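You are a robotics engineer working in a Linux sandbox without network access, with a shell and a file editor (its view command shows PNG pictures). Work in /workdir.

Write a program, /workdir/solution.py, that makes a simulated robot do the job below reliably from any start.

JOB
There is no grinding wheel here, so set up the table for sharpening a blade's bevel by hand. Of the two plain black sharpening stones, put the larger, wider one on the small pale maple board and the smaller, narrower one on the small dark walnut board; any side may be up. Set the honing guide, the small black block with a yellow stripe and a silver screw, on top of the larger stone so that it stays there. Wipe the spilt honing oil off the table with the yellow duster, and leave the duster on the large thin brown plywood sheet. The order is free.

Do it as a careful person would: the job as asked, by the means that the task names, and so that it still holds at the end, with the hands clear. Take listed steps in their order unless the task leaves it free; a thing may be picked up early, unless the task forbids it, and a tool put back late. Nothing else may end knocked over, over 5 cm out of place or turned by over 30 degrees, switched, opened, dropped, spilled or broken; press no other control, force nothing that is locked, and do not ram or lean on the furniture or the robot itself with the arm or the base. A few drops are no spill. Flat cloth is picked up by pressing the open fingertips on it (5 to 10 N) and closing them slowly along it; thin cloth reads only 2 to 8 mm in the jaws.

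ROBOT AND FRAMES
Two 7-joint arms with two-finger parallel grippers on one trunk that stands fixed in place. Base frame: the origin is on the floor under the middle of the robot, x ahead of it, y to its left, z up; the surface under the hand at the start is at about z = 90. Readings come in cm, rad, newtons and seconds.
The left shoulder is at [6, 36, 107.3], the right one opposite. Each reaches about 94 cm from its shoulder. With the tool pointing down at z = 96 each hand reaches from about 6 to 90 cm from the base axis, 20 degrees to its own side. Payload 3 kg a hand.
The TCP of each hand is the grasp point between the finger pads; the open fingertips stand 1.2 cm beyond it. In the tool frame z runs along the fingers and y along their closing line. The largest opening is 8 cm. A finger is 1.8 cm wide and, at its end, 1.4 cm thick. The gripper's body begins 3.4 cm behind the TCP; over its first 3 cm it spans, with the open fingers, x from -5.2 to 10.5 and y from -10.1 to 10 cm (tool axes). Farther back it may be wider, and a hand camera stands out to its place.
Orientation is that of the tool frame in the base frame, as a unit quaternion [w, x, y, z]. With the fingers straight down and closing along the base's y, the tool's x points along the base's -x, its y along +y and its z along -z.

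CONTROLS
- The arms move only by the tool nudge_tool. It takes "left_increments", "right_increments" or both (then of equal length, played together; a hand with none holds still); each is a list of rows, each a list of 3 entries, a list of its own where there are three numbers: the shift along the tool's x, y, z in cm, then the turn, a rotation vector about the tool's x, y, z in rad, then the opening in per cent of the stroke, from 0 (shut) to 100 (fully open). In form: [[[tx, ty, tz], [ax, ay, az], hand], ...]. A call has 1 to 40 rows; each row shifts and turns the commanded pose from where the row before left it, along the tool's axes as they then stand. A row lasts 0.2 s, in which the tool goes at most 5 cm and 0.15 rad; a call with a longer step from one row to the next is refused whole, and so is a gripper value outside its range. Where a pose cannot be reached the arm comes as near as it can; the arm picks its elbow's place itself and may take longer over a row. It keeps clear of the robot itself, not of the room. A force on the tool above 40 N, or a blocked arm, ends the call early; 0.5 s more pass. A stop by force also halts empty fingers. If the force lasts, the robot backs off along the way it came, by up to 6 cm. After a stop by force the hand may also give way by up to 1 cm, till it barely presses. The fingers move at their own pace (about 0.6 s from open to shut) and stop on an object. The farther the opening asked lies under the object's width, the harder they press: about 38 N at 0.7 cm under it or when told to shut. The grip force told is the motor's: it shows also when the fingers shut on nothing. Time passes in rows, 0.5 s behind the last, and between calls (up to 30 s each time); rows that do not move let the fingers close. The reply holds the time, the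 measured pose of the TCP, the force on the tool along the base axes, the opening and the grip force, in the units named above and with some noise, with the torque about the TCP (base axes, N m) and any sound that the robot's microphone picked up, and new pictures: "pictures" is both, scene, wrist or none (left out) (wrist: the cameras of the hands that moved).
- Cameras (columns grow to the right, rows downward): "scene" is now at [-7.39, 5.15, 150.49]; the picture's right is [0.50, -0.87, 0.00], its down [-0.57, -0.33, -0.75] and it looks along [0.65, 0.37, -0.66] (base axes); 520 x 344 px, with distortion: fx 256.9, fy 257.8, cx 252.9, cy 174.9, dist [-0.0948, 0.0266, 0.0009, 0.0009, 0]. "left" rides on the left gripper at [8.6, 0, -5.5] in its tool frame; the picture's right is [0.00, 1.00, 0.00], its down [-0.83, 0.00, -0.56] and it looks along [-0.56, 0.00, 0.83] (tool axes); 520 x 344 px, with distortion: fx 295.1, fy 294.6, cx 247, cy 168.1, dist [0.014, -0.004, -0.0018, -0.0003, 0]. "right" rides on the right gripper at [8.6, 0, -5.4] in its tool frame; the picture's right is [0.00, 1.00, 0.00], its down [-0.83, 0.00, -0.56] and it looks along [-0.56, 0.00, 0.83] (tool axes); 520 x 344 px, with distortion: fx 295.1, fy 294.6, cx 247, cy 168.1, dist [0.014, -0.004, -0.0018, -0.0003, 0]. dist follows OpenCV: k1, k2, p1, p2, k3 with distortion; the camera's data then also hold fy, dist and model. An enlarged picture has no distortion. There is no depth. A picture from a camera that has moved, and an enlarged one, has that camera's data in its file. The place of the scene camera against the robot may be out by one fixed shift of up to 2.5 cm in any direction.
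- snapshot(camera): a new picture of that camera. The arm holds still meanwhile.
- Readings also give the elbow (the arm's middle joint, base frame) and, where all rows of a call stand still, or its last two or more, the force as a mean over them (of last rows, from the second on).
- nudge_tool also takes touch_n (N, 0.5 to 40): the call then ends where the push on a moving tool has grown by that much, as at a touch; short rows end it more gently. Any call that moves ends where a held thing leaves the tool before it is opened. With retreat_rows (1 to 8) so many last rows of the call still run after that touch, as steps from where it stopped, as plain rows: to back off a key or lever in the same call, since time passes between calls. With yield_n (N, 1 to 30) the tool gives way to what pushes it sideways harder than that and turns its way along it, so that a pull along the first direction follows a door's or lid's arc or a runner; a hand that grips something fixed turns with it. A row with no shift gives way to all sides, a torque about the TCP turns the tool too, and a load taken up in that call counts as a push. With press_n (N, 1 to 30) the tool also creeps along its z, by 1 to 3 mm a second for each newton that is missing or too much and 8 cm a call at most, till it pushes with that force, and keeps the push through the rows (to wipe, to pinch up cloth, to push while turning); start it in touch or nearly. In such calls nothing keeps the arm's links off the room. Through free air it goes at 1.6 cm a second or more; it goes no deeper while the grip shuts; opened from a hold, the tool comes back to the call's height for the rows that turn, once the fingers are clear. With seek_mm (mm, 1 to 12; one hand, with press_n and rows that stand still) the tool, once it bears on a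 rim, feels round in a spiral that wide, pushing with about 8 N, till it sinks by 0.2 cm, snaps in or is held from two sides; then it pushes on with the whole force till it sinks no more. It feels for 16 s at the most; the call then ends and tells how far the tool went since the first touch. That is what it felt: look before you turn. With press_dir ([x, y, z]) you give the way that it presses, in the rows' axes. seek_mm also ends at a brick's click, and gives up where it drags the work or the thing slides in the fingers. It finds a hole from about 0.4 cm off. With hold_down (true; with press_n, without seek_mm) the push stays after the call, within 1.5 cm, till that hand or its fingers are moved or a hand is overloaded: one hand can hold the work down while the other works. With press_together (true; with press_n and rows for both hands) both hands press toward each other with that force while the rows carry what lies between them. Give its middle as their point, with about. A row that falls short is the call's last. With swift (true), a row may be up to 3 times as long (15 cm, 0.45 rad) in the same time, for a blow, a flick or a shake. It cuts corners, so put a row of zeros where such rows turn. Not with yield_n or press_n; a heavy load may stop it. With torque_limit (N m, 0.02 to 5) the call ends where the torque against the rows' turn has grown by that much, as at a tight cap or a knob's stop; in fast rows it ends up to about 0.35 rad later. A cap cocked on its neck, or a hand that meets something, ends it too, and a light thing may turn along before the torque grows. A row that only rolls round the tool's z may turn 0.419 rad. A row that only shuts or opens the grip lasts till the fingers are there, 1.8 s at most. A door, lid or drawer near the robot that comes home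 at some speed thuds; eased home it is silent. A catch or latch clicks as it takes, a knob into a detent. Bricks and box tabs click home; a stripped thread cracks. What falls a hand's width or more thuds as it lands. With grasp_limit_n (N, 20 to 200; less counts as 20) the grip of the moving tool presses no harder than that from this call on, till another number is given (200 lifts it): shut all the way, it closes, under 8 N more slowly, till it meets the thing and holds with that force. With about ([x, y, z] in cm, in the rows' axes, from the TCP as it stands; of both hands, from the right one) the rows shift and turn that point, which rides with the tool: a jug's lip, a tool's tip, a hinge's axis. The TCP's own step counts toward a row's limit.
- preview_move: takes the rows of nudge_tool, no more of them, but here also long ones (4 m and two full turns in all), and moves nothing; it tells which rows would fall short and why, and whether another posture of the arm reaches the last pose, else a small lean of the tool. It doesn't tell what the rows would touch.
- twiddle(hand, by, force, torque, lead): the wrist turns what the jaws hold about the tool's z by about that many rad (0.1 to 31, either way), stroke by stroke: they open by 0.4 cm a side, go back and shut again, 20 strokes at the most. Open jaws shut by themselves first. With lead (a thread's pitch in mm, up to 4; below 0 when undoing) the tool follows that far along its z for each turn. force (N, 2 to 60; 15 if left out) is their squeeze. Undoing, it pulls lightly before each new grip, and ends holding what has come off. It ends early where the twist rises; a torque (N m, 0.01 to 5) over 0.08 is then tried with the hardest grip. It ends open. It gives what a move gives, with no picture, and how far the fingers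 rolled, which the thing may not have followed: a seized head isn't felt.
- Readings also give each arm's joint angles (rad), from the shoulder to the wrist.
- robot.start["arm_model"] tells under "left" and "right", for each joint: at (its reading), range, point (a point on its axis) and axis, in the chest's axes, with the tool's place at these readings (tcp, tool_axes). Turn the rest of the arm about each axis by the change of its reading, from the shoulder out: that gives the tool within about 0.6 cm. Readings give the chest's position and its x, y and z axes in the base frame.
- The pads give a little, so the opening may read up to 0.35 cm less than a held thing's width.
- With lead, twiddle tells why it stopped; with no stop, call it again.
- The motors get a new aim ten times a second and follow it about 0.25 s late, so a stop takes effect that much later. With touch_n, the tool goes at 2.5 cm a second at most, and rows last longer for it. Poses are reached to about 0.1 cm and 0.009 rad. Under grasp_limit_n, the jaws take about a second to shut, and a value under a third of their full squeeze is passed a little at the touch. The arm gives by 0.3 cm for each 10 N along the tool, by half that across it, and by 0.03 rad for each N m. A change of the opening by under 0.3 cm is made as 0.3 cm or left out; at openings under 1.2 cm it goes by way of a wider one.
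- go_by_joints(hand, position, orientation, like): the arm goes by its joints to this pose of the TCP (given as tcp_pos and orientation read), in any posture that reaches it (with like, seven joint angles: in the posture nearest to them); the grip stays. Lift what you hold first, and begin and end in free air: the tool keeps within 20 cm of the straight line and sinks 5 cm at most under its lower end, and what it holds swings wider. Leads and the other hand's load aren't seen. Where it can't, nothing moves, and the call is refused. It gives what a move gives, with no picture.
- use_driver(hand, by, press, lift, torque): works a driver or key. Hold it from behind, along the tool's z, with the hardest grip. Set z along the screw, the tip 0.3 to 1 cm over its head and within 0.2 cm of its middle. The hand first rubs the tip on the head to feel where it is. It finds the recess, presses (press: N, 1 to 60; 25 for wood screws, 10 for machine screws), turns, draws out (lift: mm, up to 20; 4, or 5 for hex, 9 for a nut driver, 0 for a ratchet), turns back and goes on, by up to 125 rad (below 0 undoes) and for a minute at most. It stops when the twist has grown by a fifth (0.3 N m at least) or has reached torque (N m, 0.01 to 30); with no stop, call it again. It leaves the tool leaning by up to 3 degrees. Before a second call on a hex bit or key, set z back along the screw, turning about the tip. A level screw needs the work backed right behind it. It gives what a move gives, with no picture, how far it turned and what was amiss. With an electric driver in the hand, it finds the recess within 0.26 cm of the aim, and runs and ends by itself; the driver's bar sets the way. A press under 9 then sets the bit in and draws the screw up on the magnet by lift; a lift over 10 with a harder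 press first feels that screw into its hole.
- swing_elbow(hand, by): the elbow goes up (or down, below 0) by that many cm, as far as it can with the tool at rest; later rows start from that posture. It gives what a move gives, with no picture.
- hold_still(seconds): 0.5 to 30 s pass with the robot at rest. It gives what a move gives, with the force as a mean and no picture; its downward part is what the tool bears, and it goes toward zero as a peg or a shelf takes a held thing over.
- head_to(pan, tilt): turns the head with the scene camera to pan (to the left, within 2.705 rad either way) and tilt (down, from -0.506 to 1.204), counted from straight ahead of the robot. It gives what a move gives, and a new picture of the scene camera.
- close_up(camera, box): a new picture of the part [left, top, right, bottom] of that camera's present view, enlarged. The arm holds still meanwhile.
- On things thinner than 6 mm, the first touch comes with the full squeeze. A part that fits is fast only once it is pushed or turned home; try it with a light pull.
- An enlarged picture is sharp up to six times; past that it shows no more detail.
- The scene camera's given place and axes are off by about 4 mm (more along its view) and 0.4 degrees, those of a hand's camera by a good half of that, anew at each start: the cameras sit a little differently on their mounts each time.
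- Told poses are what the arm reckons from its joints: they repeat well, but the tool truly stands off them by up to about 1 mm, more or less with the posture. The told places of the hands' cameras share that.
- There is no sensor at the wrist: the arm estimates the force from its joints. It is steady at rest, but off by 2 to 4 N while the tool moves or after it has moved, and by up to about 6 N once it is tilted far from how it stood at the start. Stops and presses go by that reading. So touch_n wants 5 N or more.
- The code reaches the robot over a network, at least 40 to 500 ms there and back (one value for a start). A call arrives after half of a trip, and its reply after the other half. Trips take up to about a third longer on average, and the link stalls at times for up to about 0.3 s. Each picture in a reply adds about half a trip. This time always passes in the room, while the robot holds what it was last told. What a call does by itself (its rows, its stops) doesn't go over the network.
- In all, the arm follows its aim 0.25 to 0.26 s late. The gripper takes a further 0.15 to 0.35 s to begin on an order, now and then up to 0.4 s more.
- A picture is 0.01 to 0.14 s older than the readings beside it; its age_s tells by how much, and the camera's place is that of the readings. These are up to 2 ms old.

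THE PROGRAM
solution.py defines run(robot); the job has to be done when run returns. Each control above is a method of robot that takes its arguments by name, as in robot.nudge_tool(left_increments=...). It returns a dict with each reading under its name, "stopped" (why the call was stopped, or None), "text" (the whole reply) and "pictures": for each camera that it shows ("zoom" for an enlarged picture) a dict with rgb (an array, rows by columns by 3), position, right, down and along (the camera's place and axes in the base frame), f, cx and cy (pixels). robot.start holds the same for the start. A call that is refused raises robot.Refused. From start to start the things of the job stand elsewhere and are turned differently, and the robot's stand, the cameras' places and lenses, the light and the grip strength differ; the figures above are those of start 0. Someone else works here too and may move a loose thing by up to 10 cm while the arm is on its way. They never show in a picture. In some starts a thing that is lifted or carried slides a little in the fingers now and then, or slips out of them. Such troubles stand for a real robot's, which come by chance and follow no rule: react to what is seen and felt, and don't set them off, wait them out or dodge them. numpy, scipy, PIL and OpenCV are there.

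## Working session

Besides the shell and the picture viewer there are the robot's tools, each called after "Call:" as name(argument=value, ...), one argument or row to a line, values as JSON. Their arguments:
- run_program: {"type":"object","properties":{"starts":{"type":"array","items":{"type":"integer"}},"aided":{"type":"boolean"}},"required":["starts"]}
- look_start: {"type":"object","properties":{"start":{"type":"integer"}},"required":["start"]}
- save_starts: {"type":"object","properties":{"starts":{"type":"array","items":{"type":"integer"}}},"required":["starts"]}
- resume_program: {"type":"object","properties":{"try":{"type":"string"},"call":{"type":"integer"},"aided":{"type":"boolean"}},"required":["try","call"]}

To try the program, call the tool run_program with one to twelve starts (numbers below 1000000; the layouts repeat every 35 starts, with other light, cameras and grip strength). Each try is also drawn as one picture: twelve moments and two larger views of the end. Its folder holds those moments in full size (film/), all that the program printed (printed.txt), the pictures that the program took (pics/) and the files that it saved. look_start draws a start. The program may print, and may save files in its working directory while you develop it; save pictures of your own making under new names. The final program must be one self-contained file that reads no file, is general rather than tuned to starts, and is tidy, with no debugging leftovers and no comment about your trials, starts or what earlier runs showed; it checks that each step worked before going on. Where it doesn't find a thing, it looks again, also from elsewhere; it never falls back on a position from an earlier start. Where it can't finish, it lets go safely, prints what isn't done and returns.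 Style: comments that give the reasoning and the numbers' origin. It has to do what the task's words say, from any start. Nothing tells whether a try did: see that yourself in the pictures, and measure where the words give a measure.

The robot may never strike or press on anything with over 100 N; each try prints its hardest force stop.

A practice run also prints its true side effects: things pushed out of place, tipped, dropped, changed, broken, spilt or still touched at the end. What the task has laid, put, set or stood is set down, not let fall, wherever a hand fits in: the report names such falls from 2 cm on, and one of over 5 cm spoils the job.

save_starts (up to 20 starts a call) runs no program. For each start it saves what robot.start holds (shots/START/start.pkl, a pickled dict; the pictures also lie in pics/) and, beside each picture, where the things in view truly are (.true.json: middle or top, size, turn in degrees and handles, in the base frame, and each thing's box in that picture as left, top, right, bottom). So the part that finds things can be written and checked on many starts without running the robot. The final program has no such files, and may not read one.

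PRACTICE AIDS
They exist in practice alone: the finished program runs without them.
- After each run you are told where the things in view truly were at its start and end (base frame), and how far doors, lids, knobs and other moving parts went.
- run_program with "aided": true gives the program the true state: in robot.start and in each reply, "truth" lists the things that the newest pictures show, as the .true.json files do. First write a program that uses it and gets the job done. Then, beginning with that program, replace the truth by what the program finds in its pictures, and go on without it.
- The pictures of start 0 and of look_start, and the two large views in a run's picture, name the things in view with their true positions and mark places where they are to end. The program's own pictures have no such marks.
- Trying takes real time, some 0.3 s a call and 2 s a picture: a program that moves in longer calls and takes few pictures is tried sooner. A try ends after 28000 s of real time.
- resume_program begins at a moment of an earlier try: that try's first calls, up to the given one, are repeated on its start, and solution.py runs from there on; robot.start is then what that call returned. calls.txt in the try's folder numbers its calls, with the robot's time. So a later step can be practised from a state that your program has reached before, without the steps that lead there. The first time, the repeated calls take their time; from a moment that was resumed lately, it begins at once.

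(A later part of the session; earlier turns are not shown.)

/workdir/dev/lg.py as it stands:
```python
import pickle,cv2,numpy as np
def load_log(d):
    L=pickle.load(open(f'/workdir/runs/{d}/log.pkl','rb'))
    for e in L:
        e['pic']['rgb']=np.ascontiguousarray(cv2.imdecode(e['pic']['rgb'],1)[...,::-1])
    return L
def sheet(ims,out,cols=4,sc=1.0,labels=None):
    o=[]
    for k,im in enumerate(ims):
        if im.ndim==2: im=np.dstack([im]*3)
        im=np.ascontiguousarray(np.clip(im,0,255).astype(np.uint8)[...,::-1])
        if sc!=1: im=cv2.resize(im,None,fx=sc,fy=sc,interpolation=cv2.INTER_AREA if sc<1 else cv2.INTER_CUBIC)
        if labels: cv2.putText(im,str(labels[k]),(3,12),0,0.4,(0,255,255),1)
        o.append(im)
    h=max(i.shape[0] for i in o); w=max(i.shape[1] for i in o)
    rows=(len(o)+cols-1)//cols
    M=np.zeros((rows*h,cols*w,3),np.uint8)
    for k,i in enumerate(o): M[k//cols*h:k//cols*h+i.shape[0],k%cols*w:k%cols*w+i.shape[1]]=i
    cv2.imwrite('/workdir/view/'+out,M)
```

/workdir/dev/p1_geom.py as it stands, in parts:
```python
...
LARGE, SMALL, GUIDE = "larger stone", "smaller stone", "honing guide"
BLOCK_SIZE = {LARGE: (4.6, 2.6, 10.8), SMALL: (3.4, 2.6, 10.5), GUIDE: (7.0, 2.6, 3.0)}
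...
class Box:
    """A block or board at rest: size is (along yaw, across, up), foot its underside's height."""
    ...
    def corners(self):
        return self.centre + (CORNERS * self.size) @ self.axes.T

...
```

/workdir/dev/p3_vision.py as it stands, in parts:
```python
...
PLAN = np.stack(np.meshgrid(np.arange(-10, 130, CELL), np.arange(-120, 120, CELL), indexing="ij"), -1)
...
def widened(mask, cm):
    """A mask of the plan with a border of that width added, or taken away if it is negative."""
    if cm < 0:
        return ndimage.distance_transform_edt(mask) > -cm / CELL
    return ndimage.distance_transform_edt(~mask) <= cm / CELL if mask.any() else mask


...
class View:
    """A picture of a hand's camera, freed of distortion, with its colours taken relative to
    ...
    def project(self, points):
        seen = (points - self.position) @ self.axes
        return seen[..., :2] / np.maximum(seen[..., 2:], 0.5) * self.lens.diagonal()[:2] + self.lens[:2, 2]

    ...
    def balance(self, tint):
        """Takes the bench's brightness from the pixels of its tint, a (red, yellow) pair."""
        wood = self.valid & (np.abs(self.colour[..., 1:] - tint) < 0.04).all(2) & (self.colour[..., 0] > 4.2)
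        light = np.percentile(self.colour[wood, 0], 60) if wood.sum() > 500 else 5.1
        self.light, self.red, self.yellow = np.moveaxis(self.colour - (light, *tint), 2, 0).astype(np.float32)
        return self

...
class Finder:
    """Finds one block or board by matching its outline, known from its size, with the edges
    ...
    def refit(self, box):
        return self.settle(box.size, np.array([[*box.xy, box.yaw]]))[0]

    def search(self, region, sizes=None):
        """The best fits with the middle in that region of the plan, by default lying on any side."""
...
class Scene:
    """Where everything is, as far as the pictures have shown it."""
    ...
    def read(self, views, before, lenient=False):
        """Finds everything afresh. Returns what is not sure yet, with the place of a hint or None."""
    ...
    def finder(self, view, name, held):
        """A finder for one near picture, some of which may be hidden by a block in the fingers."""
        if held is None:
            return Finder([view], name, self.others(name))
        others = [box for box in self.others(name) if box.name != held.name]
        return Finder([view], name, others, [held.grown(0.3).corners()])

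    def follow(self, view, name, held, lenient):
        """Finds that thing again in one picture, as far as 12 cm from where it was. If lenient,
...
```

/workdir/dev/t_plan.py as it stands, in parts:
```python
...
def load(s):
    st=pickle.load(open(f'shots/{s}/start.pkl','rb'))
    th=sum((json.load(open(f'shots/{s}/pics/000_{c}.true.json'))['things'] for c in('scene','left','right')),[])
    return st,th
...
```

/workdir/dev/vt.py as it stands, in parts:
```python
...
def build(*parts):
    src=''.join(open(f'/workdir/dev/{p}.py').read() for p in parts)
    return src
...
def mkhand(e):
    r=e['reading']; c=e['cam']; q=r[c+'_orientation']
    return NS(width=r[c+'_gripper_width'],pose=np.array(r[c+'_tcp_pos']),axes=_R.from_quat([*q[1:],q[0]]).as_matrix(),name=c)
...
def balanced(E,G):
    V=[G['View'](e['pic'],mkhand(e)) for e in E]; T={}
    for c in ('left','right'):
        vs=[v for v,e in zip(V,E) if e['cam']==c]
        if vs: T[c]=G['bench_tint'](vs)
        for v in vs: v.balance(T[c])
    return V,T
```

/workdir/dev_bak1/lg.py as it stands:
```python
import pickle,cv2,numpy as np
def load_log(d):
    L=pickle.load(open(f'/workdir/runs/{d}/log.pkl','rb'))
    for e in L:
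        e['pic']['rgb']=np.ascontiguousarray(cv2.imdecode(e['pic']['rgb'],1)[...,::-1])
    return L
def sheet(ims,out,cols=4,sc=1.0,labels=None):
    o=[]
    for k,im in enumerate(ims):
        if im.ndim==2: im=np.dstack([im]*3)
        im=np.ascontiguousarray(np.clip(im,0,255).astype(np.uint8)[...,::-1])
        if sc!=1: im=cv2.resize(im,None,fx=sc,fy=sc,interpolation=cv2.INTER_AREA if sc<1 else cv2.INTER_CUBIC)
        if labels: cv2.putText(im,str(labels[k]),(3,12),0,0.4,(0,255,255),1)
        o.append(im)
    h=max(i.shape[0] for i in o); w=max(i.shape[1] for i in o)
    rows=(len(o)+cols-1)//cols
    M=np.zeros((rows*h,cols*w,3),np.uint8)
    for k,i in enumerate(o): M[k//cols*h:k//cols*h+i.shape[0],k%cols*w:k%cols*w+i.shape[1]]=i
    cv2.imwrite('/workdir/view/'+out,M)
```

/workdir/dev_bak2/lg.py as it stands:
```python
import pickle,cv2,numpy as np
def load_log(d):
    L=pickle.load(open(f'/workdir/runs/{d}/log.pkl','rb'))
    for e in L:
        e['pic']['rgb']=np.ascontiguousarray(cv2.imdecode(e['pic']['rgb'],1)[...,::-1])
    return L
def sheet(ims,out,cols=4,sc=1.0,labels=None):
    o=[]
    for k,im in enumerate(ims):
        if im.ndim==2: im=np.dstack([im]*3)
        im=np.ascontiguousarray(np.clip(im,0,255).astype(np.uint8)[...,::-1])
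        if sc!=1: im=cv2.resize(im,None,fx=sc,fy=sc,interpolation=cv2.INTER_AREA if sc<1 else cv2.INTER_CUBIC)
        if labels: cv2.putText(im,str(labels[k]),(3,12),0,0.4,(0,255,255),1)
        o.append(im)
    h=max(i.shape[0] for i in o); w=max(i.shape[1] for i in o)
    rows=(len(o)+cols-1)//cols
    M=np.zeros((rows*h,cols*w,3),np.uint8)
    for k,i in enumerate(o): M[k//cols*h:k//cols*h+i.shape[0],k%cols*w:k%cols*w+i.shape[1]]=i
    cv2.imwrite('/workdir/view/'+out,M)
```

Call:
run_program(
  starts=[20,21,22,23,24,25,26,27,28,29,30,31],
)

```text
start 20: the program ran to its end; ended at 259 s after 123 calls; force stops 0; side effects: none; picture: runs/012_start20/film.png
truly, at the start (base frame, cm): sharpening stone middle [45.4, 31.8, 95.4], turned 10.0 degrees; figured maple sample middle [64.0, 33.0, 90.9], turned -90.0 degrees; sharpening stone middle [51.1, 35.3, 95.2], turned -93.0 degrees; walnut cover plate middle [57.6, 48.4, 90.6], turned 28.0 degrees; honing guide middle [43.9, 11.8, 92.2], turned 95.0 degrees; yellow duster middle [57.2, 70.0, 90.4], its own corners [[44.1, 79.3, 90.6], [47.6, 58.0, 90.5], [69.7, 61.3, 90.5], [67.0, 82.0, 90.6]], 96% lying open; thin plywood offcut middle [62.0, 8.0, 90.3], turned 0.0 degrees
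truly, at the end (base frame, cm): sharpening stone middle [64.4, 33.0, 97.2], turned 0.0 degrees; figured maple sample middle [64.0, 33.0, 90.9], turned -90.0 degrees; sharpening stone middle [57.2, 48.4, 96.4], turned -94.0 degrees; walnut cover plate middle [57.6, 48.4, 90.6], turned 28.0 degrees; honing guide middle [64.4, 32.8, 104.8], turned -173.0 degrees; yellow duster middle [60.5, 8.4, 92.7], its own corners [[64.5, 8.0, 90.9], [61.7, 13.9, 90.9], [59.2, 11.4, 90.9], [63.5, -1.4, 90.9]], 32% lying open; thin plywood offcut middle [62.0, 8.0, 90.3], turned 0.0 degrees; stapler box front latch middle [73.5, -69.7, 119.4], turned to 0.0 degrees (shut 0.0, open 80.0); labels carton middle [67.5, -74.3, 133.9], turned 180.0 degrees; steel rule middle [87.0, 53.2, 90.1], turned -76.0 degrees; wax tub middle [73.0, -74.3, 131.1], turned -90.0 degrees
truly, parts that move: stapler box front latch turns from 0 (shut) to 80 (open) degrees: 0 at the start, 0 to 0 on the way, 0 at the end; disc box front latch turns from 0 (shut) to 80 (open) degrees: 0 at the start, 0 to 0 on the way, 0 at the end; stapler arm turns from 0 (shut) to 9 (open) degrees: -0 at the start, -0 to -0 on the way, -0 at the end; bevel tongue turns from 0 (shut) to 175 (open) degrees: 9 at the start, 9 to 9 on the way, 9 at the end; bevel locking knob turns from 0 (shut) to 120 (open) degrees: 0 at the start, 0 to 0 on the way, 0 at the end

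start 21: the program ran to its end; ended at 314 s after 134 calls; force stops 0; side effects: none; picture: runs/012_start21/film.png
truly, at the start (base frame, cm): sharpening stone middle [44.5, -21.2, 95.4], turned 110.0 degrees; figured maple sample middle [65.0, -12.7, 90.9], turned -44.0 degrees; sharpening stone middle [79.3, -3.1, 95.2], turned -157.0 degrees; walnut cover plate middle [84.4, -14.5, 90.6], turned -52.0 degrees; honing guide middle [53.5, -6.9, 92.2], turned -126.0 degrees; yellow duster middle [93.5, 5.5, 90.4], its own corners [[90.8, 21.4, 90.6], [78.2, 3.8, 90.5], [96.1, -9.5, 90.5], [108.9, 7.1, 90.6]], 96% lying open; thin plywood offcut middle [53.0, -41.7, 90.3], turned -45.0 degrees
truly, at the end (base frame, cm): sharpening stone middle [64.7, -12.4, 97.2], turned 47.0 degrees; figured maple sample middle [64.8, -12.7, 90.9], turned -43.0 degrees; sharpening stone middle [84.9, -14.6, 96.4], turned -170.0 degrees; walnut cover plate middle [84.4, -14.5, 90.6], turned -52.0 degrees; honing guide middle [64.6, -12.3, 104.8], turned -134.0 degrees; yellow duster middle [53.2, -43.4, 92.3], its own corners [[48.8, -38.9, 90.9], [44.0, -39.6, 91.0], [46.0, -42.8, 90.9], [59.7, -45.6, 90.9]], 30% lying open; thin plywood offcut middle [53.0, -41.7, 90.3], turned -45.0 degrees
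truly, parts that move: bevel tongue turns from 0 (shut) to 175 (open) degrees: 9 at the start, 9 to 9 on the way, 9 at the end

start 22: the program ran to its end; ended at 305 s after 120 calls; force stops 0; side effects: none; picture: runs/012_start22/film.png
truly, at the start (base frame, cm): sharpening stone middle [39.5, -10.2, 95.4], turned -140.0 degrees; figured maple sample middle [71.7, -5.8, 90.9], turned -137.0 degrees; sharpening stone middle [59.0, 8.4, 95.2], turned -111.0 degrees; walnut cover plate middle [82.3, 10.8, 90.6], turned -178.0 degrees; honing guide middle [46.9, 7.6, 92.2], turned -29.0 degrees; yellow duster middle [93.5, 26.8, 90.4], its own corners [[90.8, 42.6, 90.6], [78.2, 25.1, 90.5], [96.1, 11.7, 90.5], [108.9, 28.3, 90.6]], 96% lying open; thin plywood offcut middle [53.0, -20.5, 90.3], turned -45.0 degrees
truly, at the end (base frame, cm): sharpening stone middle [71.8, -5.7, 97.2], turned -139.0 degrees; figured maple sample middle [71.7, -5.8, 90.9], turned -137.0 degrees; sharpening stone middle [82.6, 10.8, 96.4], turned -103.0 degrees; walnut cover plate middle [82.3, 10.8, 90.6], turned -178.0 degrees; honing guide middle [71.7, -5.8, 104.8], turned 39.0 degrees; yellow duster middle [50.8, -20.8, 92.6], its own corners [[50.7, -22.1, 90.9], [45.8, -23.4, 90.8], [45.3, -18.4, 90.9], [55.7, -18.9, 90.8]], 29% lying open; thin plywood offcut middle [53.0, -20.5, 90.3], turned -45.0 degrees
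truly, parts that move: bevel tongue turns from 0 (shut) to 175 (open) degrees: 9 at the start, 9 to 9 on the way, 9 at the end; bevel locking knob turns from 0 (shut) to 120 (open) degrees: 0 at the start, 0 to 0 on the way, 0 at the end

start 23: the program ran to its end; ended at 284 s after 122 calls; force stops 0; side effects: none; picture: runs/012_start23/film.png
truly, at the start (base frame, cm): sharpening stone middle [53.7, -14.1, 95.4], turned -135.0 degrees; figured maple sample middle [72.1, -25.5, 90.9], turned -135.0 degrees; sharpening stone middle [60.1, -7.8, 95.2], turned -135.0 degrees; walnut cover plate middle [81.3, -17.7, 90.6], turned -135.0 degrees; honing guide middle [43.8, -19.8, 92.2], turned -135.0 degrees; yellow duster middle [93.5, 5.5, 90.4], its own corners [[90.8, 21.4, 90.6], [78.2, 3.8, 90.5], [96.1, -9.5, 90.5], [108.9, 7.1, 90.6]], 96% lying open; thin plywood offcut middle [53.0, -41.7, 90.3], turned -45.0 degrees
truly, at the end (base frame, cm): sharpening stone middle [72.0, -25.4, 97.2], turned -134.0 degrees; figured maple sample middle [72.1, -25.5, 90.9], turned -135.0 degrees; sharpening stone middle [81.7, -17.8, 96.4], turned -1.0 degrees; walnut cover plate middle [81.3, -17.7, 90.6], turned -135.0 degrees; honing guide middle [71.8, -25.3, 104.8], turned -135.0 degrees; yellow duster middle [53.2, -39.7, 92.5], its own corners [[52.8, -31.8, 90.9], [44.2, -38.7, 91.0], [48.4, -40.2, 90.9], [56.2, -35.2, 90.9]], 29% lying open; thin plywood offcut middle [53.0, -41.7, 90.3], turned -45.0 degrees; guitar drawing middle [87.8, -54.4, 90.1], its own corners [[115.2, 3.8, 91.8], [33.7, -82.6, 97.1], [61.0, -111.8, 91.9], [144.7, -25.4, 92.2]], 100% lying open
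truly, parts that move: bevel tongue turns from 0 (shut) to 175 (open) degrees: 9 at the start, 9 to 9 on the way, 9 at the end

start 24: the program ran to its end; ended at 320 s after 120 calls; force stops 1, the hardest at 63 N; side effects: duster on the floor; duster was laid on the spill, not wiped over it; picture: runs/012_start24/film.png
truly, at the start (base frame, cm): sharpening stone middle [33.8, 8.8, 95.4], turned 101.0 degrees; figured maple sample middle [48.5, 37.4, 90.9], turned 57.0 degrees; sharpening stone middle [26.5, 51.0, 95.2], turned 20.0 degrees; walnut cover plate middle [47.4, 57.7, 90.6], turned -14.0 degrees; honing guide middle [27.5, 10.0, 92.2], turned -79.0 degrees; yellow duster middle [47.2, 75.2, 90.5], its own corners [[34.0, 84.3, 90.6], [38.3, 63.2, 90.4], [59.4, 66.2, 90.5], [57.1, 87.1, 90.6]], 94% lying open; thin plywood offcut middle [49.4, 10.7, 90.3], turned 0.0 degrees
truly, at the end (base frame, cm): sharpening stone middle [33.8, 8.8, 95.4], turned 101.0 degrees; figured maple sample middle [48.5, 37.4, 90.9], turned 57.0 degrees; sharpening stone middle [26.5, 51.0, 95.2], turned 20.0 degrees; walnut cover plate middle [47.4, 57.7, 90.6], turned -14.0 degrees; honing guide middle [27.5, 10.0, 92.2], turned -79.0 degrees; yellow duster middle [21.5, 56.6, 0.7], its own corners [[24.7, 72.0, 0.3], [33.3, 57.9, 0.3], [23.3, 42.3, 0.3], [10.0, 57.9, 0.3]], 78% lying open; thin plywood offcut middle [49.4, 10.7, 90.3], turned 0.0 degrees
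truly, parts that move: bevel tongue turns from 0 (shut) to 175 (open) degrees: 9 at the start, 9 to 9 on the way, 9 at the end
Trouble: the left hand stopped in row 12 (left hand): the force on the tool passed its limit at 63 N (the readings are from after the stop); the commanded pose is now the measured one.
Trouble: the pictures do not show the duster.
Trouble: the pictures do not show the duster.
Trouble: the pictures do not show the duster.
Trouble: the pictures do not show the duster.
Trouble: the pictures do not show the duster.
Not done: the last look at the bench failed, so no part of the job is known to be done.

start 25: the program ran to its end; ended at 357 s after 145 calls; force stops 0; side effects: none; picture: runs/012_start25/film.png
truly, at the start (base frame, cm): sharpening stone middle [31.3, 20.3, 95.4], turned 3.0 degrees; figured maple sample middle [48.3, 40.7, 90.9], turned 77.0 degrees; sharpening stone middle [33.5, 49.4, 95.2], turned -104.0 degrees; walnut cover plate middle [50.7, 60.8, 90.6], turned -18.0 degrees; honing guide middle [22.1, 11.6, 92.2], turned 65.0 degrees; yellow duster middle [42.2, 80.0, 90.4], its own corners [[29.1, 89.3, 90.6], [32.6, 68.0, 90.5], [54.7, 71.3, 90.5], [52.0, 92.0, 90.6]], 96% lying open; thin plywood offcut middle [47.0, 18.0, 90.3], turned 0.0 degrees
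truly, at the end (base frame, cm): sharpening stone middle [48.3, 40.6, 97.2], turned 2.0 degrees; figured maple sample middle [48.3, 40.7, 90.9], turned 77.0 degrees; sharpening stone middle [50.4, 61.0, 96.4], turned -95.0 degrees; walnut cover plate middle [50.7, 60.8, 90.6], turned -18.0 degrees; honing guide middle [48.1, 40.7, 104.8], turned -179.0 degrees; yellow duster middle [46.4, 17.9, 92.7], its own corners [[43.0, 16.6, 90.9], [50.4, 22.5, 91.1], [49.7, 19.5, 90.8], [45.0, 11.1, 91.4]], 25% lying open; thin plywood offcut middle [47.0, 18.0, 90.3], turned 0.0 degrees
truly, parts that move: bevel tongue turns from 0 (shut) to 175 (open) degrees: 9 at the start, 9 to 9 on the way, 9 at the end; bevel locking knob turns from 0 (shut) to 120 (open) degrees: 0 at the start, 0 to 0 on the way, 0 at the end
Trouble: the pictures do not show the honing guide.

start 26: the program ran to its end; ended at 379 s after 143 calls; force stops 0; side effects: none; picture: runs/012_start26/film.png
truly, at the start (base frame, cm): sharpening stone middle [40.1, -29.6, 95.4], turned -59.0 degrees; figured maple sample middle [69.3, -21.5, 90.9], turned -63.0 degrees; sharpening stone middle [62.9, 0.2, 95.2], turned 109.0 degrees; walnut cover plate middle [81.7, -8.1, 90.6], turned -96.0 degrees; honing guide middle [47.0, -18.0, 92.2], turned 138.0 degrees; yellow duster middle [93.5, 5.6, 90.4], its own corners [[90.8, 21.4, 90.6], [78.5, 3.6, 90.5], [96.0, -9.4, 90.5], [108.9, 7.1, 90.6]], 95% lying open; thin plywood offcut middle [53.0, -41.7, 90.3], turned -45.0 degrees
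truly, at the end (base frame, cm): sharpening stone middle [69.1, -21.6, 97.2], turned -64.0 degrees; figured maple sample middle [69.3, -21.5, 90.9], turned -63.0 degrees; sharpening stone middle [82.2, -8.4, 96.4], turned 101.0 degrees; walnut cover plate middle [81.6, -8.4, 90.6], turned -93.0 degrees; honing guide middle [69.4, -21.4, 104.8], turned 119.0 degrees; yellow duster middle [53.9, -39.7, 92.4], its own corners [[51.1, -43.0, 90.9], [46.9, -38.9, 90.9], [48.9, -39.5, 90.9], [58.4, -40.5, 91.1]], 25% lying open; thin plywood offcut middle [53.0, -41.7, 90.3], turned -45.0 degrees
truly, parts that move: bevel tongue turns from 0 (shut) to 175 (open) degrees: 9 at the start, 9 to 9 on the way, 9 at the end

start 27: the program ran to its end; ended at 312 s after 143 calls; force stops 0; side effects: none; picture: runs/012_start27/film.png
truly, at the start (base frame, cm): sharpening stone middle [54.5, -12.6, 95.4], turned 14.0 degrees; figured maple sample middle [64.8, -27.5, 90.9], turned -154.0 degrees; sharpening stone middle [69.0, -16.0, 95.2], turned -151.0 degrees; walnut cover plate middle [83.4, -22.5, 90.6], turned 143.0 degrees; honing guide middle [41.7, -29.0, 92.2], turned 39.0 degrees; yellow duster middle [93.5, -1.5, 90.4], its own corners [[90.8, 14.3, 90.6], [78.2, -3.2, 90.5], [96.1, -16.5, 90.5], [108.9, 0.0, 90.6]], 96% lying open; thin plywood offcut middle [49.9, -47.6, 90.3], turned 46.0 degrees
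truly, at the end (base frame, cm): sharpening stone middle [64.7, -27.8, 97.2], turned 10.0 degrees; figured maple sample middle [64.8, -27.5, 90.9], turned -154.0 degrees; sharpening stone middle [83.6, -22.6, 96.4], turned -112.0 degrees; walnut cover plate middle [83.4, -22.5, 90.6], turned 143.0 degrees; honing guide middle [64.8, -28.1, 104.8], turned 9.0 degrees; yellow duster middle [49.9, -48.4, 92.2], its own corners [[47.6, -43.5, 90.9], [41.6, -43.5, 90.9], [42.1, -48.5, 90.9], [57.3, -51.7, 91.2]], 33% lying open; thin plywood offcut middle [49.9, -47.6, 90.3], turned 46.0 degrees
truly, parts that move: bevel tongue turns from 0 (shut) to 175 (open) degrees: 9 at the start, 9 to 9 on the way, 9 at the end
Trouble: the larger stone is not where it was.

start 28: the program ran to its end; ended at 251 s after 118 calls; force stops 0; side effects: none; picture: runs/012_start28/film.png
truly, at the start (base frame, cm): sharpening stone middle [47.1, 36.6, 95.4], turned -13.0 degrees; figured maple sample middle [63.2, 32.8, 90.9], turned 129.0 degrees; sharpening stone middle [39.1, 17.1, 95.2], turned 9.0 degrees; walnut cover plate middle [59.4, 49.2, 90.6], turned 85.0 degrees; honing guide middle [45.2, 19.0, 92.2], turned -113.0 degrees; yellow duster middle [57.2, 70.0, 90.4], its own corners [[44.1, 79.3, 90.6], [47.6, 58.0, 90.5], [69.7, 61.3, 90.5], [67.0, 82.0, 90.6]], 96% lying open; thin plywood offcut middle [62.0, 8.0, 90.3], turned 0.0 degrees
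truly, at the end (base frame, cm): sharpening stone middle [63.3, 32.8, 97.2], turned -20.0 degrees; figured maple sample middle [63.2, 32.8, 90.9], turned 129.0 degrees; sharpening stone middle [59.0, 49.2, 96.4], turned 11.0 degrees; walnut cover plate middle [59.4, 49.2, 90.6], turned 85.0 degrees; honing guide middle [63.1, 32.8, 104.8], turned -18.0 degrees; yellow duster middle [62.8, 5.2, 92.7], its own corners [[53.9, 3.6, 90.9], [61.2, 3.3, 90.9], [70.7, 9.9, 91.1], [64.1, 6.7, 90.9]], 26% lying open; thin plywood offcut middle [62.0, 8.0, 90.3], turned 0.0 degrees
truly, parts that move: disc box front latch turns from 0 (shut) to 80 (open) degrees: 0 at the start, 0 to 0 on the way, 0 at the end; bevel tongue turns from 0 (shut) to 175 (open) degrees: 9 at the start, 9 to 9 on the way, 9 at the end

start 29: the program ran to its end; ended at 418 s after 167 calls; force stops 0; side effects: none; picture: runs/012_start29/film.png
truly, at the start (base frame, cm): sharpening stone middle [45.9, -34.7, 95.4], turned -112.0 degrees; figured maple sample middle [69.9, -24.5, 90.9], turned -99.0 degrees; sharpening stone middle [81.0, -8.2, 95.2], turned 175.0 degrees; walnut cover plate middle [89.6, -17.6, 90.6], turned -29.0 degrees; honing guide middle [63.9, -6.0, 92.2], turned 99.0 degrees; yellow duster middle [97.0, 2.0, 90.4], its own corners [[94.3, 17.8, 90.6], [81.8, 0.3, 90.5], [99.7, -13.0, 90.5], [112.4, 3.5, 90.6]], 96% lying open; thin plywood offcut middle [56.6, -45.2, 90.3], turned -45.0 degrees
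truly, at the end (base frame, cm): sharpening stone middle [70.0, -24.5, 97.2], turned -114.0 degrees; figured maple sample middle [69.9, -24.5, 90.9], turned -99.0 degrees; sharpening stone middle [89.8, -17.5, 96.4], turned 180.0 degrees; walnut cover plate middle [89.6, -17.6, 90.6], turned -29.0 degrees; honing guide middle [70.4, -24.2, 104.8], turned 65.0 degrees; yellow duster middle [55.9, -45.4, 92.8], its own corners [[50.9, -40.0, 91.5], [50.4, -40.7, 91.2], [54.2, -43.1, 93.3], [58.0, -45.7, 91.2]], 24% lying open; thin plywood offcut middle [56.6, -45.2, 90.3], turned -45.0 degrees
truly, parts that move: bevel tongue turns from 0 (shut) to 175 (open) degrees: 9 at the start, 9 to 9 on the way, 9 at the end

start 30: the program ran to its end; ended at 395 s after 169 calls; force stops 0; side effects: none; picture: runs/012_start30/film.png
truly, at the start (base frame, cm): sharpening stone middle [54.4, -20.1, 95.4], turned 13.0 degrees; figured maple sample middle [73.6, -33.6, 90.9], turned -135.0 degrees; sharpening stone middle [69.9, -15.8, 95.2], turned 92.0 degrees; walnut cover plate middle [88.6, -16.6, 90.6], turned -8.0 degrees; honing guide middle [48.5, -29.1, 92.2], turned 55.0 degrees; yellow duster middle [97.0, 2.0, 90.4], its own corners [[94.3, 17.8, 90.6], [81.8, 0.3, 90.5], [99.7, -13.0, 90.5], [112.4, 3.5, 90.6]], 96% lying open; thin plywood offcut middle [56.6, -45.2, 90.3], turned -45.0 degrees
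truly, at the end (base frame, cm): sharpening stone middle [73.6, -33.4, 97.2], turned 18.0 degrees; figured maple sample middle [73.6, -33.6, 90.9], turned -135.0 degrees; sharpening stone middle [87.7, -16.5, 96.4], turned 98.0 degrees; walnut cover plate middle [88.6, -16.6, 90.6], turned -8.0 degrees; honing guide middle [73.6, -33.5, 104.8], turned 15.0 degrees; yellow duster middle [56.0, -45.6, 92.8], its own corners [[48.8, -42.3, 91.0], [50.5, -39.2, 91.1], [49.9, -44.2, 90.9], [59.8, -46.6, 90.9]], 27% lying open; thin plywood offcut middle [56.6, -45.2, 90.3], turned -45.0 degrees; guitar drawing middle [91.4, -58.0, 90.1], its own corners [[118.7, 0.3, 91.8], [37.3, -86.1, 97.0], [64.6, -115.3, 91.9], [148.3, -28.9, 92.2]], 100% lying open
truly, parts that move: bevel tongue turns from 0 (shut) to 175 (open) degrees: 9 at the start, 9 to 9 on the way, 9 at the end

start 31: the program ran to its end; ended at 342 s after 147 calls; force stops 0; side effects: none; picture: runs/012_start31/film.png
truly, at the start (base frame, cm): sharpening stone middle [77.3, -12.4, 95.4], turned 141.0 degrees; figured maple sample middle [67.9, -23.6, 90.9], turned 139.0 degrees; sharpening stone middle [58.6, -13.2, 95.2], turned -147.0 degrees; walnut cover plate middle [88.7, -18.0, 90.6], turned -136.0 degrees; honing guide middle [53.2, -21.5, 92.2], turned 135.0 degrees; yellow duster middle [97.0, 2.0, 90.4], its own corners [[94.3, 17.8, 90.6], [81.8, 0.3, 90.5], [99.7, -13.0, 90.5], [112.4, 3.5, 90.6]], 96% lying open; thin plywood offcut middle [56.6, -45.2, 90.3], turned -45.0 degrees
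truly, at the end (base frame, cm): sharpening stone middle [67.9, -23.8, 97.2], turned 138.0 degrees; figured maple sample middle [67.9, -23.6, 90.9], turned 139.0 degrees; sharpening stone middle [88.7, -17.9, 96.4], turned -74.0 degrees; walnut cover plate middle [88.7, -18.0, 90.6], turned -136.0 degrees; honing guide middle [67.7, -23.8, 104.8], turned 134.0 degrees; yellow duster middle [56.1, -46.1, 92.3], its own corners [[48.9, -42.7, 90.9], [47.9, -49.2, 90.9], [57.1, -41.0, 91.1], [60.4, -38.2, 90.9]], 33% lying open; thin plywood offcut middle [56.6, -45.2, 90.3], turned -45.0 degrees
truly, parts that move: bevel tongue turns from 0 (shut) to 175 (open) degrees: 9 at the start, 9 to 9 on the way, 9 at the end
```

```bash
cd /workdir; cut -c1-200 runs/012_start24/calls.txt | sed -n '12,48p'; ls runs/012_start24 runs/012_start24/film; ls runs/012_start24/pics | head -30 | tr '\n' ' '
```

```text
12 15.7 s snapshot
13 17.9 s nudge_tool
14 18.2 s snapshot
15 32.1 s go_by_joints
16 32.4 s snapshot
17 35.1 s go_by_joints
18 35.4 s snapshot
19 66.1 s go_by_joints
20 68.0 s go_by_joints
21 68.3 s snapshot
22 70.7 s nudge_tool
23 71.0 s snapshot
24 73.5 s nudge_tool
25 77.7 s go_by_joints
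26 79.6 s go_by_joints
27 81.4 s nudge_tool
28 81.7 s snapshot
29 83.6 s nudge_tool
30 83.8 s snapshot
31 85.9 s nudge_tool
32 89.2 s nudge_tool
33 100.6 s nudge_tool
34 104.4 s nudge_tool
35 107.6 s nudge_tool
36 110.7 s nudge_tool
37 112.0 s hold_still
38 115.3 s nudge_tool
39 122.1 s nudge_tool
40 124.7 s nudge_tool
41 126.0 s hold_still
42 128.4 s go_by_joints
43 130.6 s go_by_joints
44 130.9 s snapshot
45 133.4 s nudge_tool
46 133.8 s snapshot
47 135.9 s nudge_tool
48 136.2 s snapshot
runs/012_start24:
calls.txt
film
film.png
pics
printed.txt
solution.py

runs/012_start24/film:
00_0s.png
01_12s.png
02_66s.png
03_80s.png
04_101s.png
05_122s.png
06_140s.png
07_177s.png
08_214s.png
09_251s.png
10_299s.png
11_320s.png
000_left.json 000_left.png 000_right.json 000_right.png 000_scene.json 000_scene.png 006_right.json 006_right.png 008_right.json 008_right.png 011_right.json 011_right.png 012_left.json 012_left.png 014_left.json 014_left.png 017_left.json 017_left.png 020_right.json 020_right.png 022_right.json 022_right.png 026_left.json 026_left.png 028_left.json 028_left.png 035_left.json 035_left.png 037_left.json 037_left.png 
```

View /workdir/runs/012_start24/film.png

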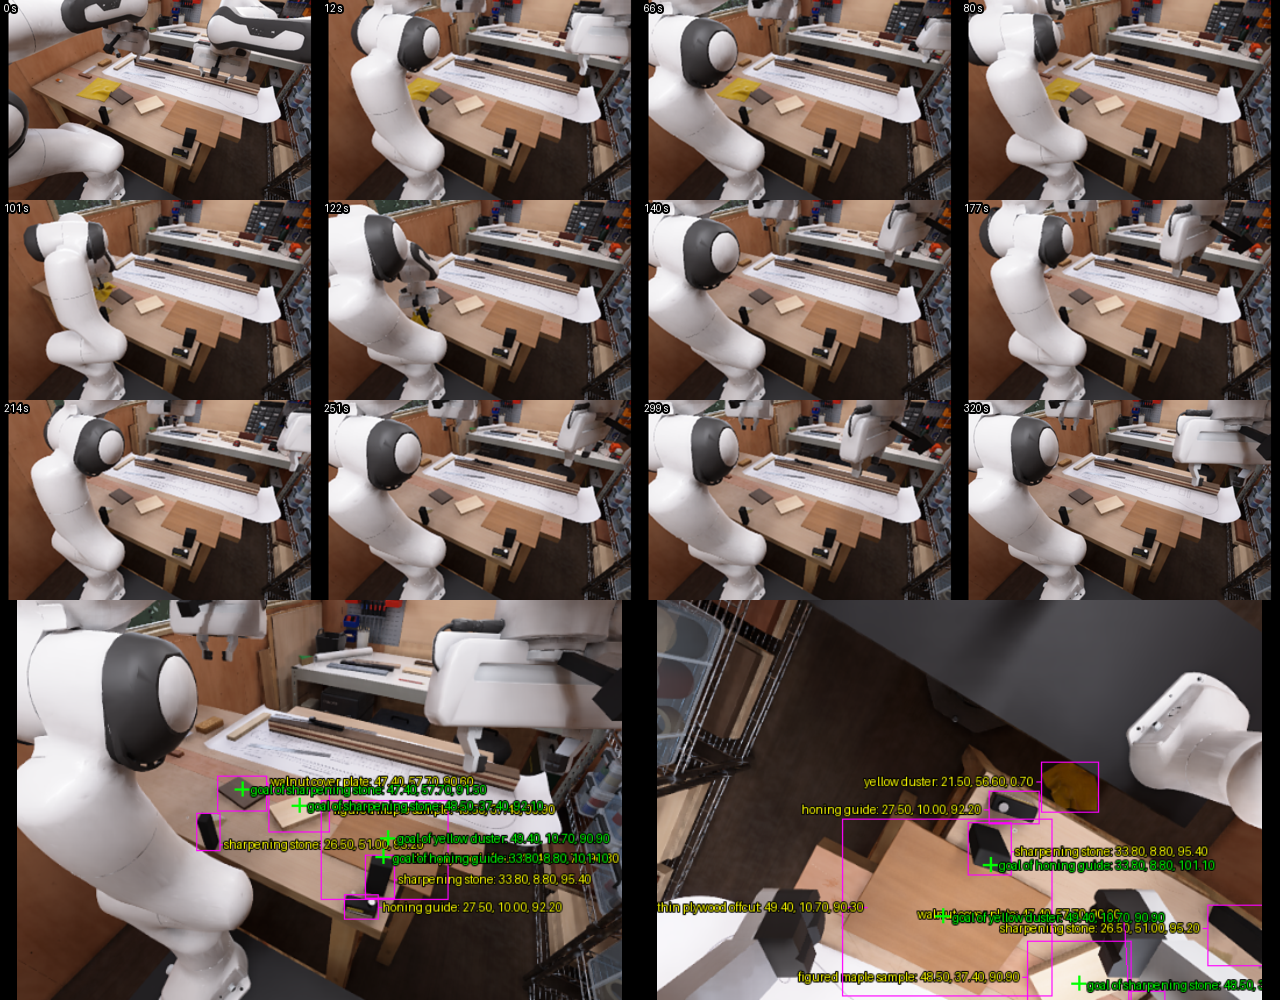

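```bash
cd /workdir/dev && cat ../runs/012_start24/pics/006_right.json; cat > pc.py <<'EOF'
"""pictures of a clean run (no log hook) as log entries"""
from vt import *
def load_pics(d):
    out=[]
    for f in sorted(glob.glob(f'/workdir/runs/{d}/pics/*_*.png')):
        cam=f[:-4].split('_')[-1]
        if cam=='scene': continue
        p=json.load(open(f[:-4]+'.json')); p['rgb']=np.ascontiguousarray(cv2.imread(f)[...,::-1])
        C=np.column_stack([p[k] for k in('right','down','along')]); M=np.column_stack([[0,1,0],[-.829,0,-.559],[-.559,0,.829]])
        A=_R.from_matrix(C@M.T).as_matrix(); pos=np.array(p['position'])-A@[8.6,0,-5.45]; q=_R.from_matrix(A).as_quat()
        out.append(dict(n=int(os.path.basename(f)[:3]),cam=cam,pic=p,tag='',reading={cam+'_tcp_pos':pos,cam+'_orientation':[q[3],*q[:3]],cam+'_gripper_width':8.}))
    return out
from vt import _R
EOF
cat > t_s24.py <<'EOF'
from pc import *
exec(build('p1_geom','p2_arm','p3_vision'))
L=load_pics(sys.argv[1]); print([(e['n'],e['cam'][0],e['reading'][e['cam']+'_tcp_pos'].round().tolist()) for e in L[:14]])
_rf=Finder.refit; M={}
def rf(s,b):
    f=_rf(s,b); M[b.name]=f; return f
Finder.refit=rf
V,T=balanced(L[:8],globals()); S=Scene()
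for k in (8,10):
    V=[View(e['pic'],mkhand(e)).balance(T[e['cam']]) for e in L[:k]]
    un=S.read(V,{},k>8); print(k,'unsure',list(un)); [print('  ',n,b.xy.round(1),b.size,b.foot,'%.2f/%.0f'%(M[n].merit,M[n].found)) for n,b in S.things.items()]
ims=[]
for e,v in zip(L[:12],[View(e['pic'],mkhand(e)) for e in L[:12]]):
    im=cv2.undistort(e['pic']['rgb'],v.lens,np.array(e['pic']['dist'])); im=(255*(im/255.)**.7).astype(np.uint8)
    for n,c in((LARGE,(255,0,0)),(SMALL,(0,255,0)),(GUIDE,(0,128,255))): cv2.polylines(im,[cv2.convexHull(np.clip(v.project(S.things[n].corners()),-3000,3000).astype(np.int32))],True,c,1)
    ims.append(im)
z=np.dstack([S.zone*200]*3).astype(np.uint8)[:344,50:570]; 
sheet(ims[:11]+[z],'s24.png',cols=3)
EOF
python3 t_s24.py 012_start24
```

```text
{"position": [34.6, 0.29, 140.28], "right": [-0.0995, 0.995, -0.0023], "down": [0.8752, 0.0886, 0.4756], "along": [0.4734, 0.0453, -0.8796], "f": 295.1, "cx": 247.0, "cy": 168.1, "fy": 294.6, "dist": [0.014, -0.004, -0.0018, -0.0003, 0], "model": "radial", "age_s": 0.027}[(0, 'l', [38.0, 41.0, 124.0]), (0, 'r', [48.0, 7.0, 120.0]), (6, 'r', [43.0, 1.0, 134.0]), (8, 'r', [38.0, -3.0, 134.0]), (11, 'r', [33.0, -9.0, 134.0]), (12, 'l', [57.0, 44.0, 134.0]), (14, 'l', [51.0, 43.0, 134.0]), (17, 'l', [44.0, 42.0, 134.0]), (20, 'r', [28.0, 8.0, 122.0]), (22, 'r', [31.0, 3.0, 122.0]), (26, 'l', [32.0, 52.0, 119.0]), (28, 'l', [32.0, 53.0, 104.0]), (35, 'l', [47.0, 75.0, 119.0]), (37, 'l', [47.0, 75.0, 106.0])]
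8 unsure ['smaller stone']
   maple board [48.4 37.6] (15.0, 10.0, 1.8) 90.0 0.98/296
   walnut board [47.  56.7] (14.0, 9.0, 1.2) 90.0 0.85/138
   plywood sheet [49.  10.9] (28.0, 23.0, 0.6) 90.0 0.90/498
   larger stone [33.5  8.8] (4.6, 2.6, 10.8) 90.0 0.91/75
   smaller stone [27.5  8.2] (2.6, 10.5, 3.4) 90.0 0.48/49
   honing guide [33.9  1.9] (3.0, 7.0, 2.6) 90.0 0.53/45
10 unsure []
   maple board [48.3 37.4] (15.0, 10.0, 1.8) 90.0 0.98/375
   walnut board [47.3 57.7] (14.0, 9.0, 1.2) 90.0 0.88/147
   plywood sheet [49.  10.7] (28.0, 23.0, 0.6) 90.0 0.86/610
   larger stone [33.5  8.7] (4.6, 2.6, 10.8) 90.0 0.89/127
   smaller stone [26.5 51. ] (3.4, 2.6, 10.5) 90.0 0.58/24
   honing guide [27.3  9.7] (7.0, 2.6, 3.0) 90.0 0.73/83
```

View /workdir/view/s24.png

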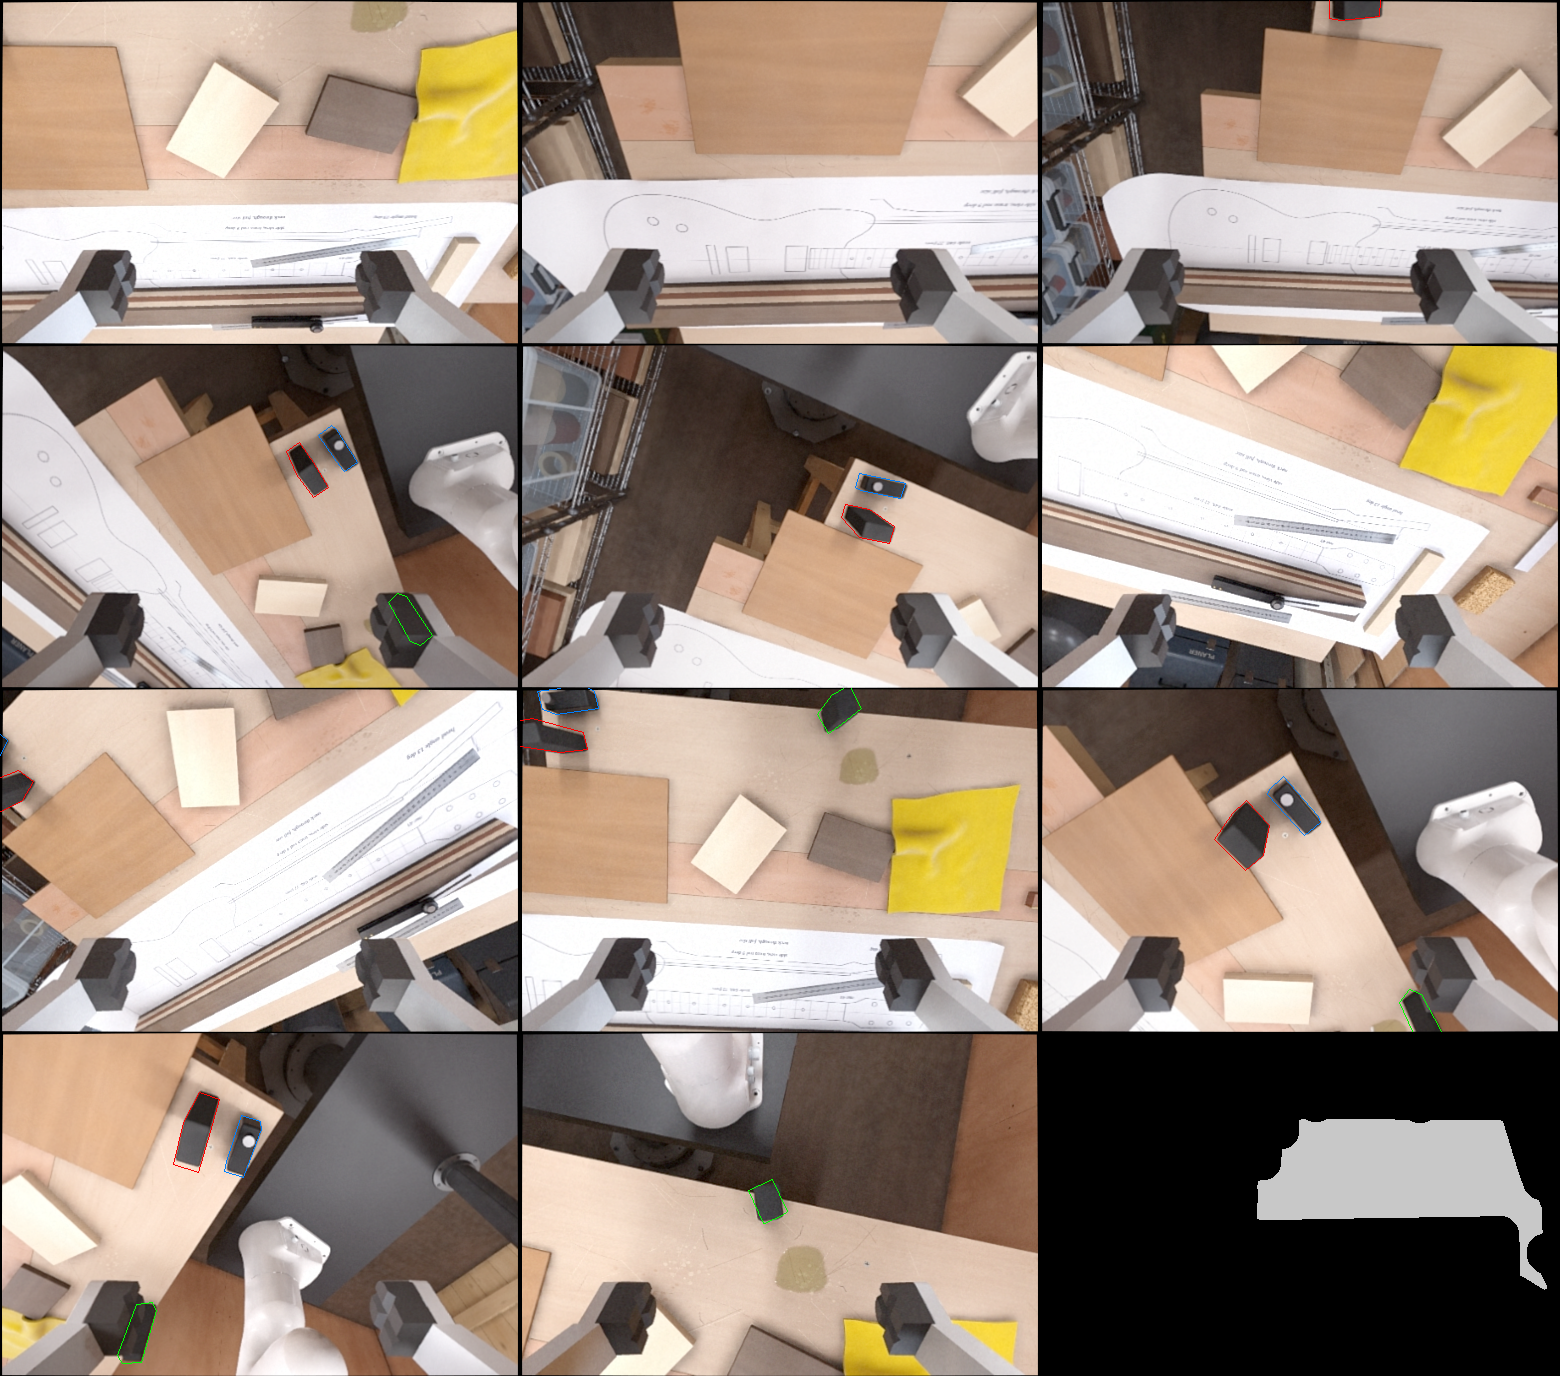

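```bash
cd /workdir/dev && cat > t_s24b.py <<'EOF'
from pc import *
exec(build('p1_geom','p2_arm','p3_vision'))
L=load_pics('012_start24'); V,T=balanced(L[:8],globals()); S=Scene()
V=[View(e['pic'],mkhand(e)).balance(T[e['cam']]) for e in L[:10]]; S.read(V,{},True); ims=[]
true=Box(SMALL,BLOCK_SIZE[SMALL],np.array([26.5,51.]),np.radians(20),90.)
for e,w in zip(L[10:12],(8,5.2)):
    e['reading']['left_gripper_width']=w
    v=View(e['pic'],mkhand(e)).balance(T['left']); F=S.finder(v,SMALL,None); b=S.things[SMALL]
    st=F.refit(b); fo=F.search((np.linalg.norm(PLAN-b.xy,axis=-1)<12)&widened(S.zone,1),[b.size])
    for f in [st,F.refit(true)]+fo[:3]: print(e['n'],f.box.xy.round(1),round(np.degrees(f.box.yaw)),'%.1f %.1f %.1f m%.2f'%(f.found,f.wrong,f.seen,f.merit))
    S.follow(v,SMALL,None,False)
    im=cv2.undistort(e['pic']['rgb'],v.lens,np.array(e['pic']['dist'])); im=(255*(im/255.)**.6).astype(np.uint8); im[~v.valid]//=2
    for bb,c in((true,(0,255,0)),(S.things[SMALL],(255,0,0))): cv2.polylines(im,[cv2.convexHull(v.project(bb.corners()).astype(np.int32))],True,c,1)
    ims.append(im)
sheet(ims,'s24.png',cols=2,sc=1.4)
EOF
python3 t_s24b.py
```

```text
26 [26.5 50.9] 19 8.0 2.5 12.3 m0.30
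26 [26.6 50.9] 23 8.3 2.3 12.2 m0.33
26 [23.6 39.9] 105 13.8 3.3 19.3 m0.41
26 [23.5 38.5] 100 12.7 4.4 20.1 m0.32
26 [23.6 41.4] 99 11.7 4.1 18.5 m0.31
28 [25.9 50.6] 27 7.3 3.9 13.9 m0.17
28 [25.9 50.5] 26 7.6 3.8 13.9 m0.19
28 [23.5 42.6] 176 16.2 1.6 18.8 m0.59
28 [23.5 42.5] 93 14.9 2.7 19.3 m0.48
28 [23.5 42.4] 94 14.1 2.7 18.7 m0.46
```

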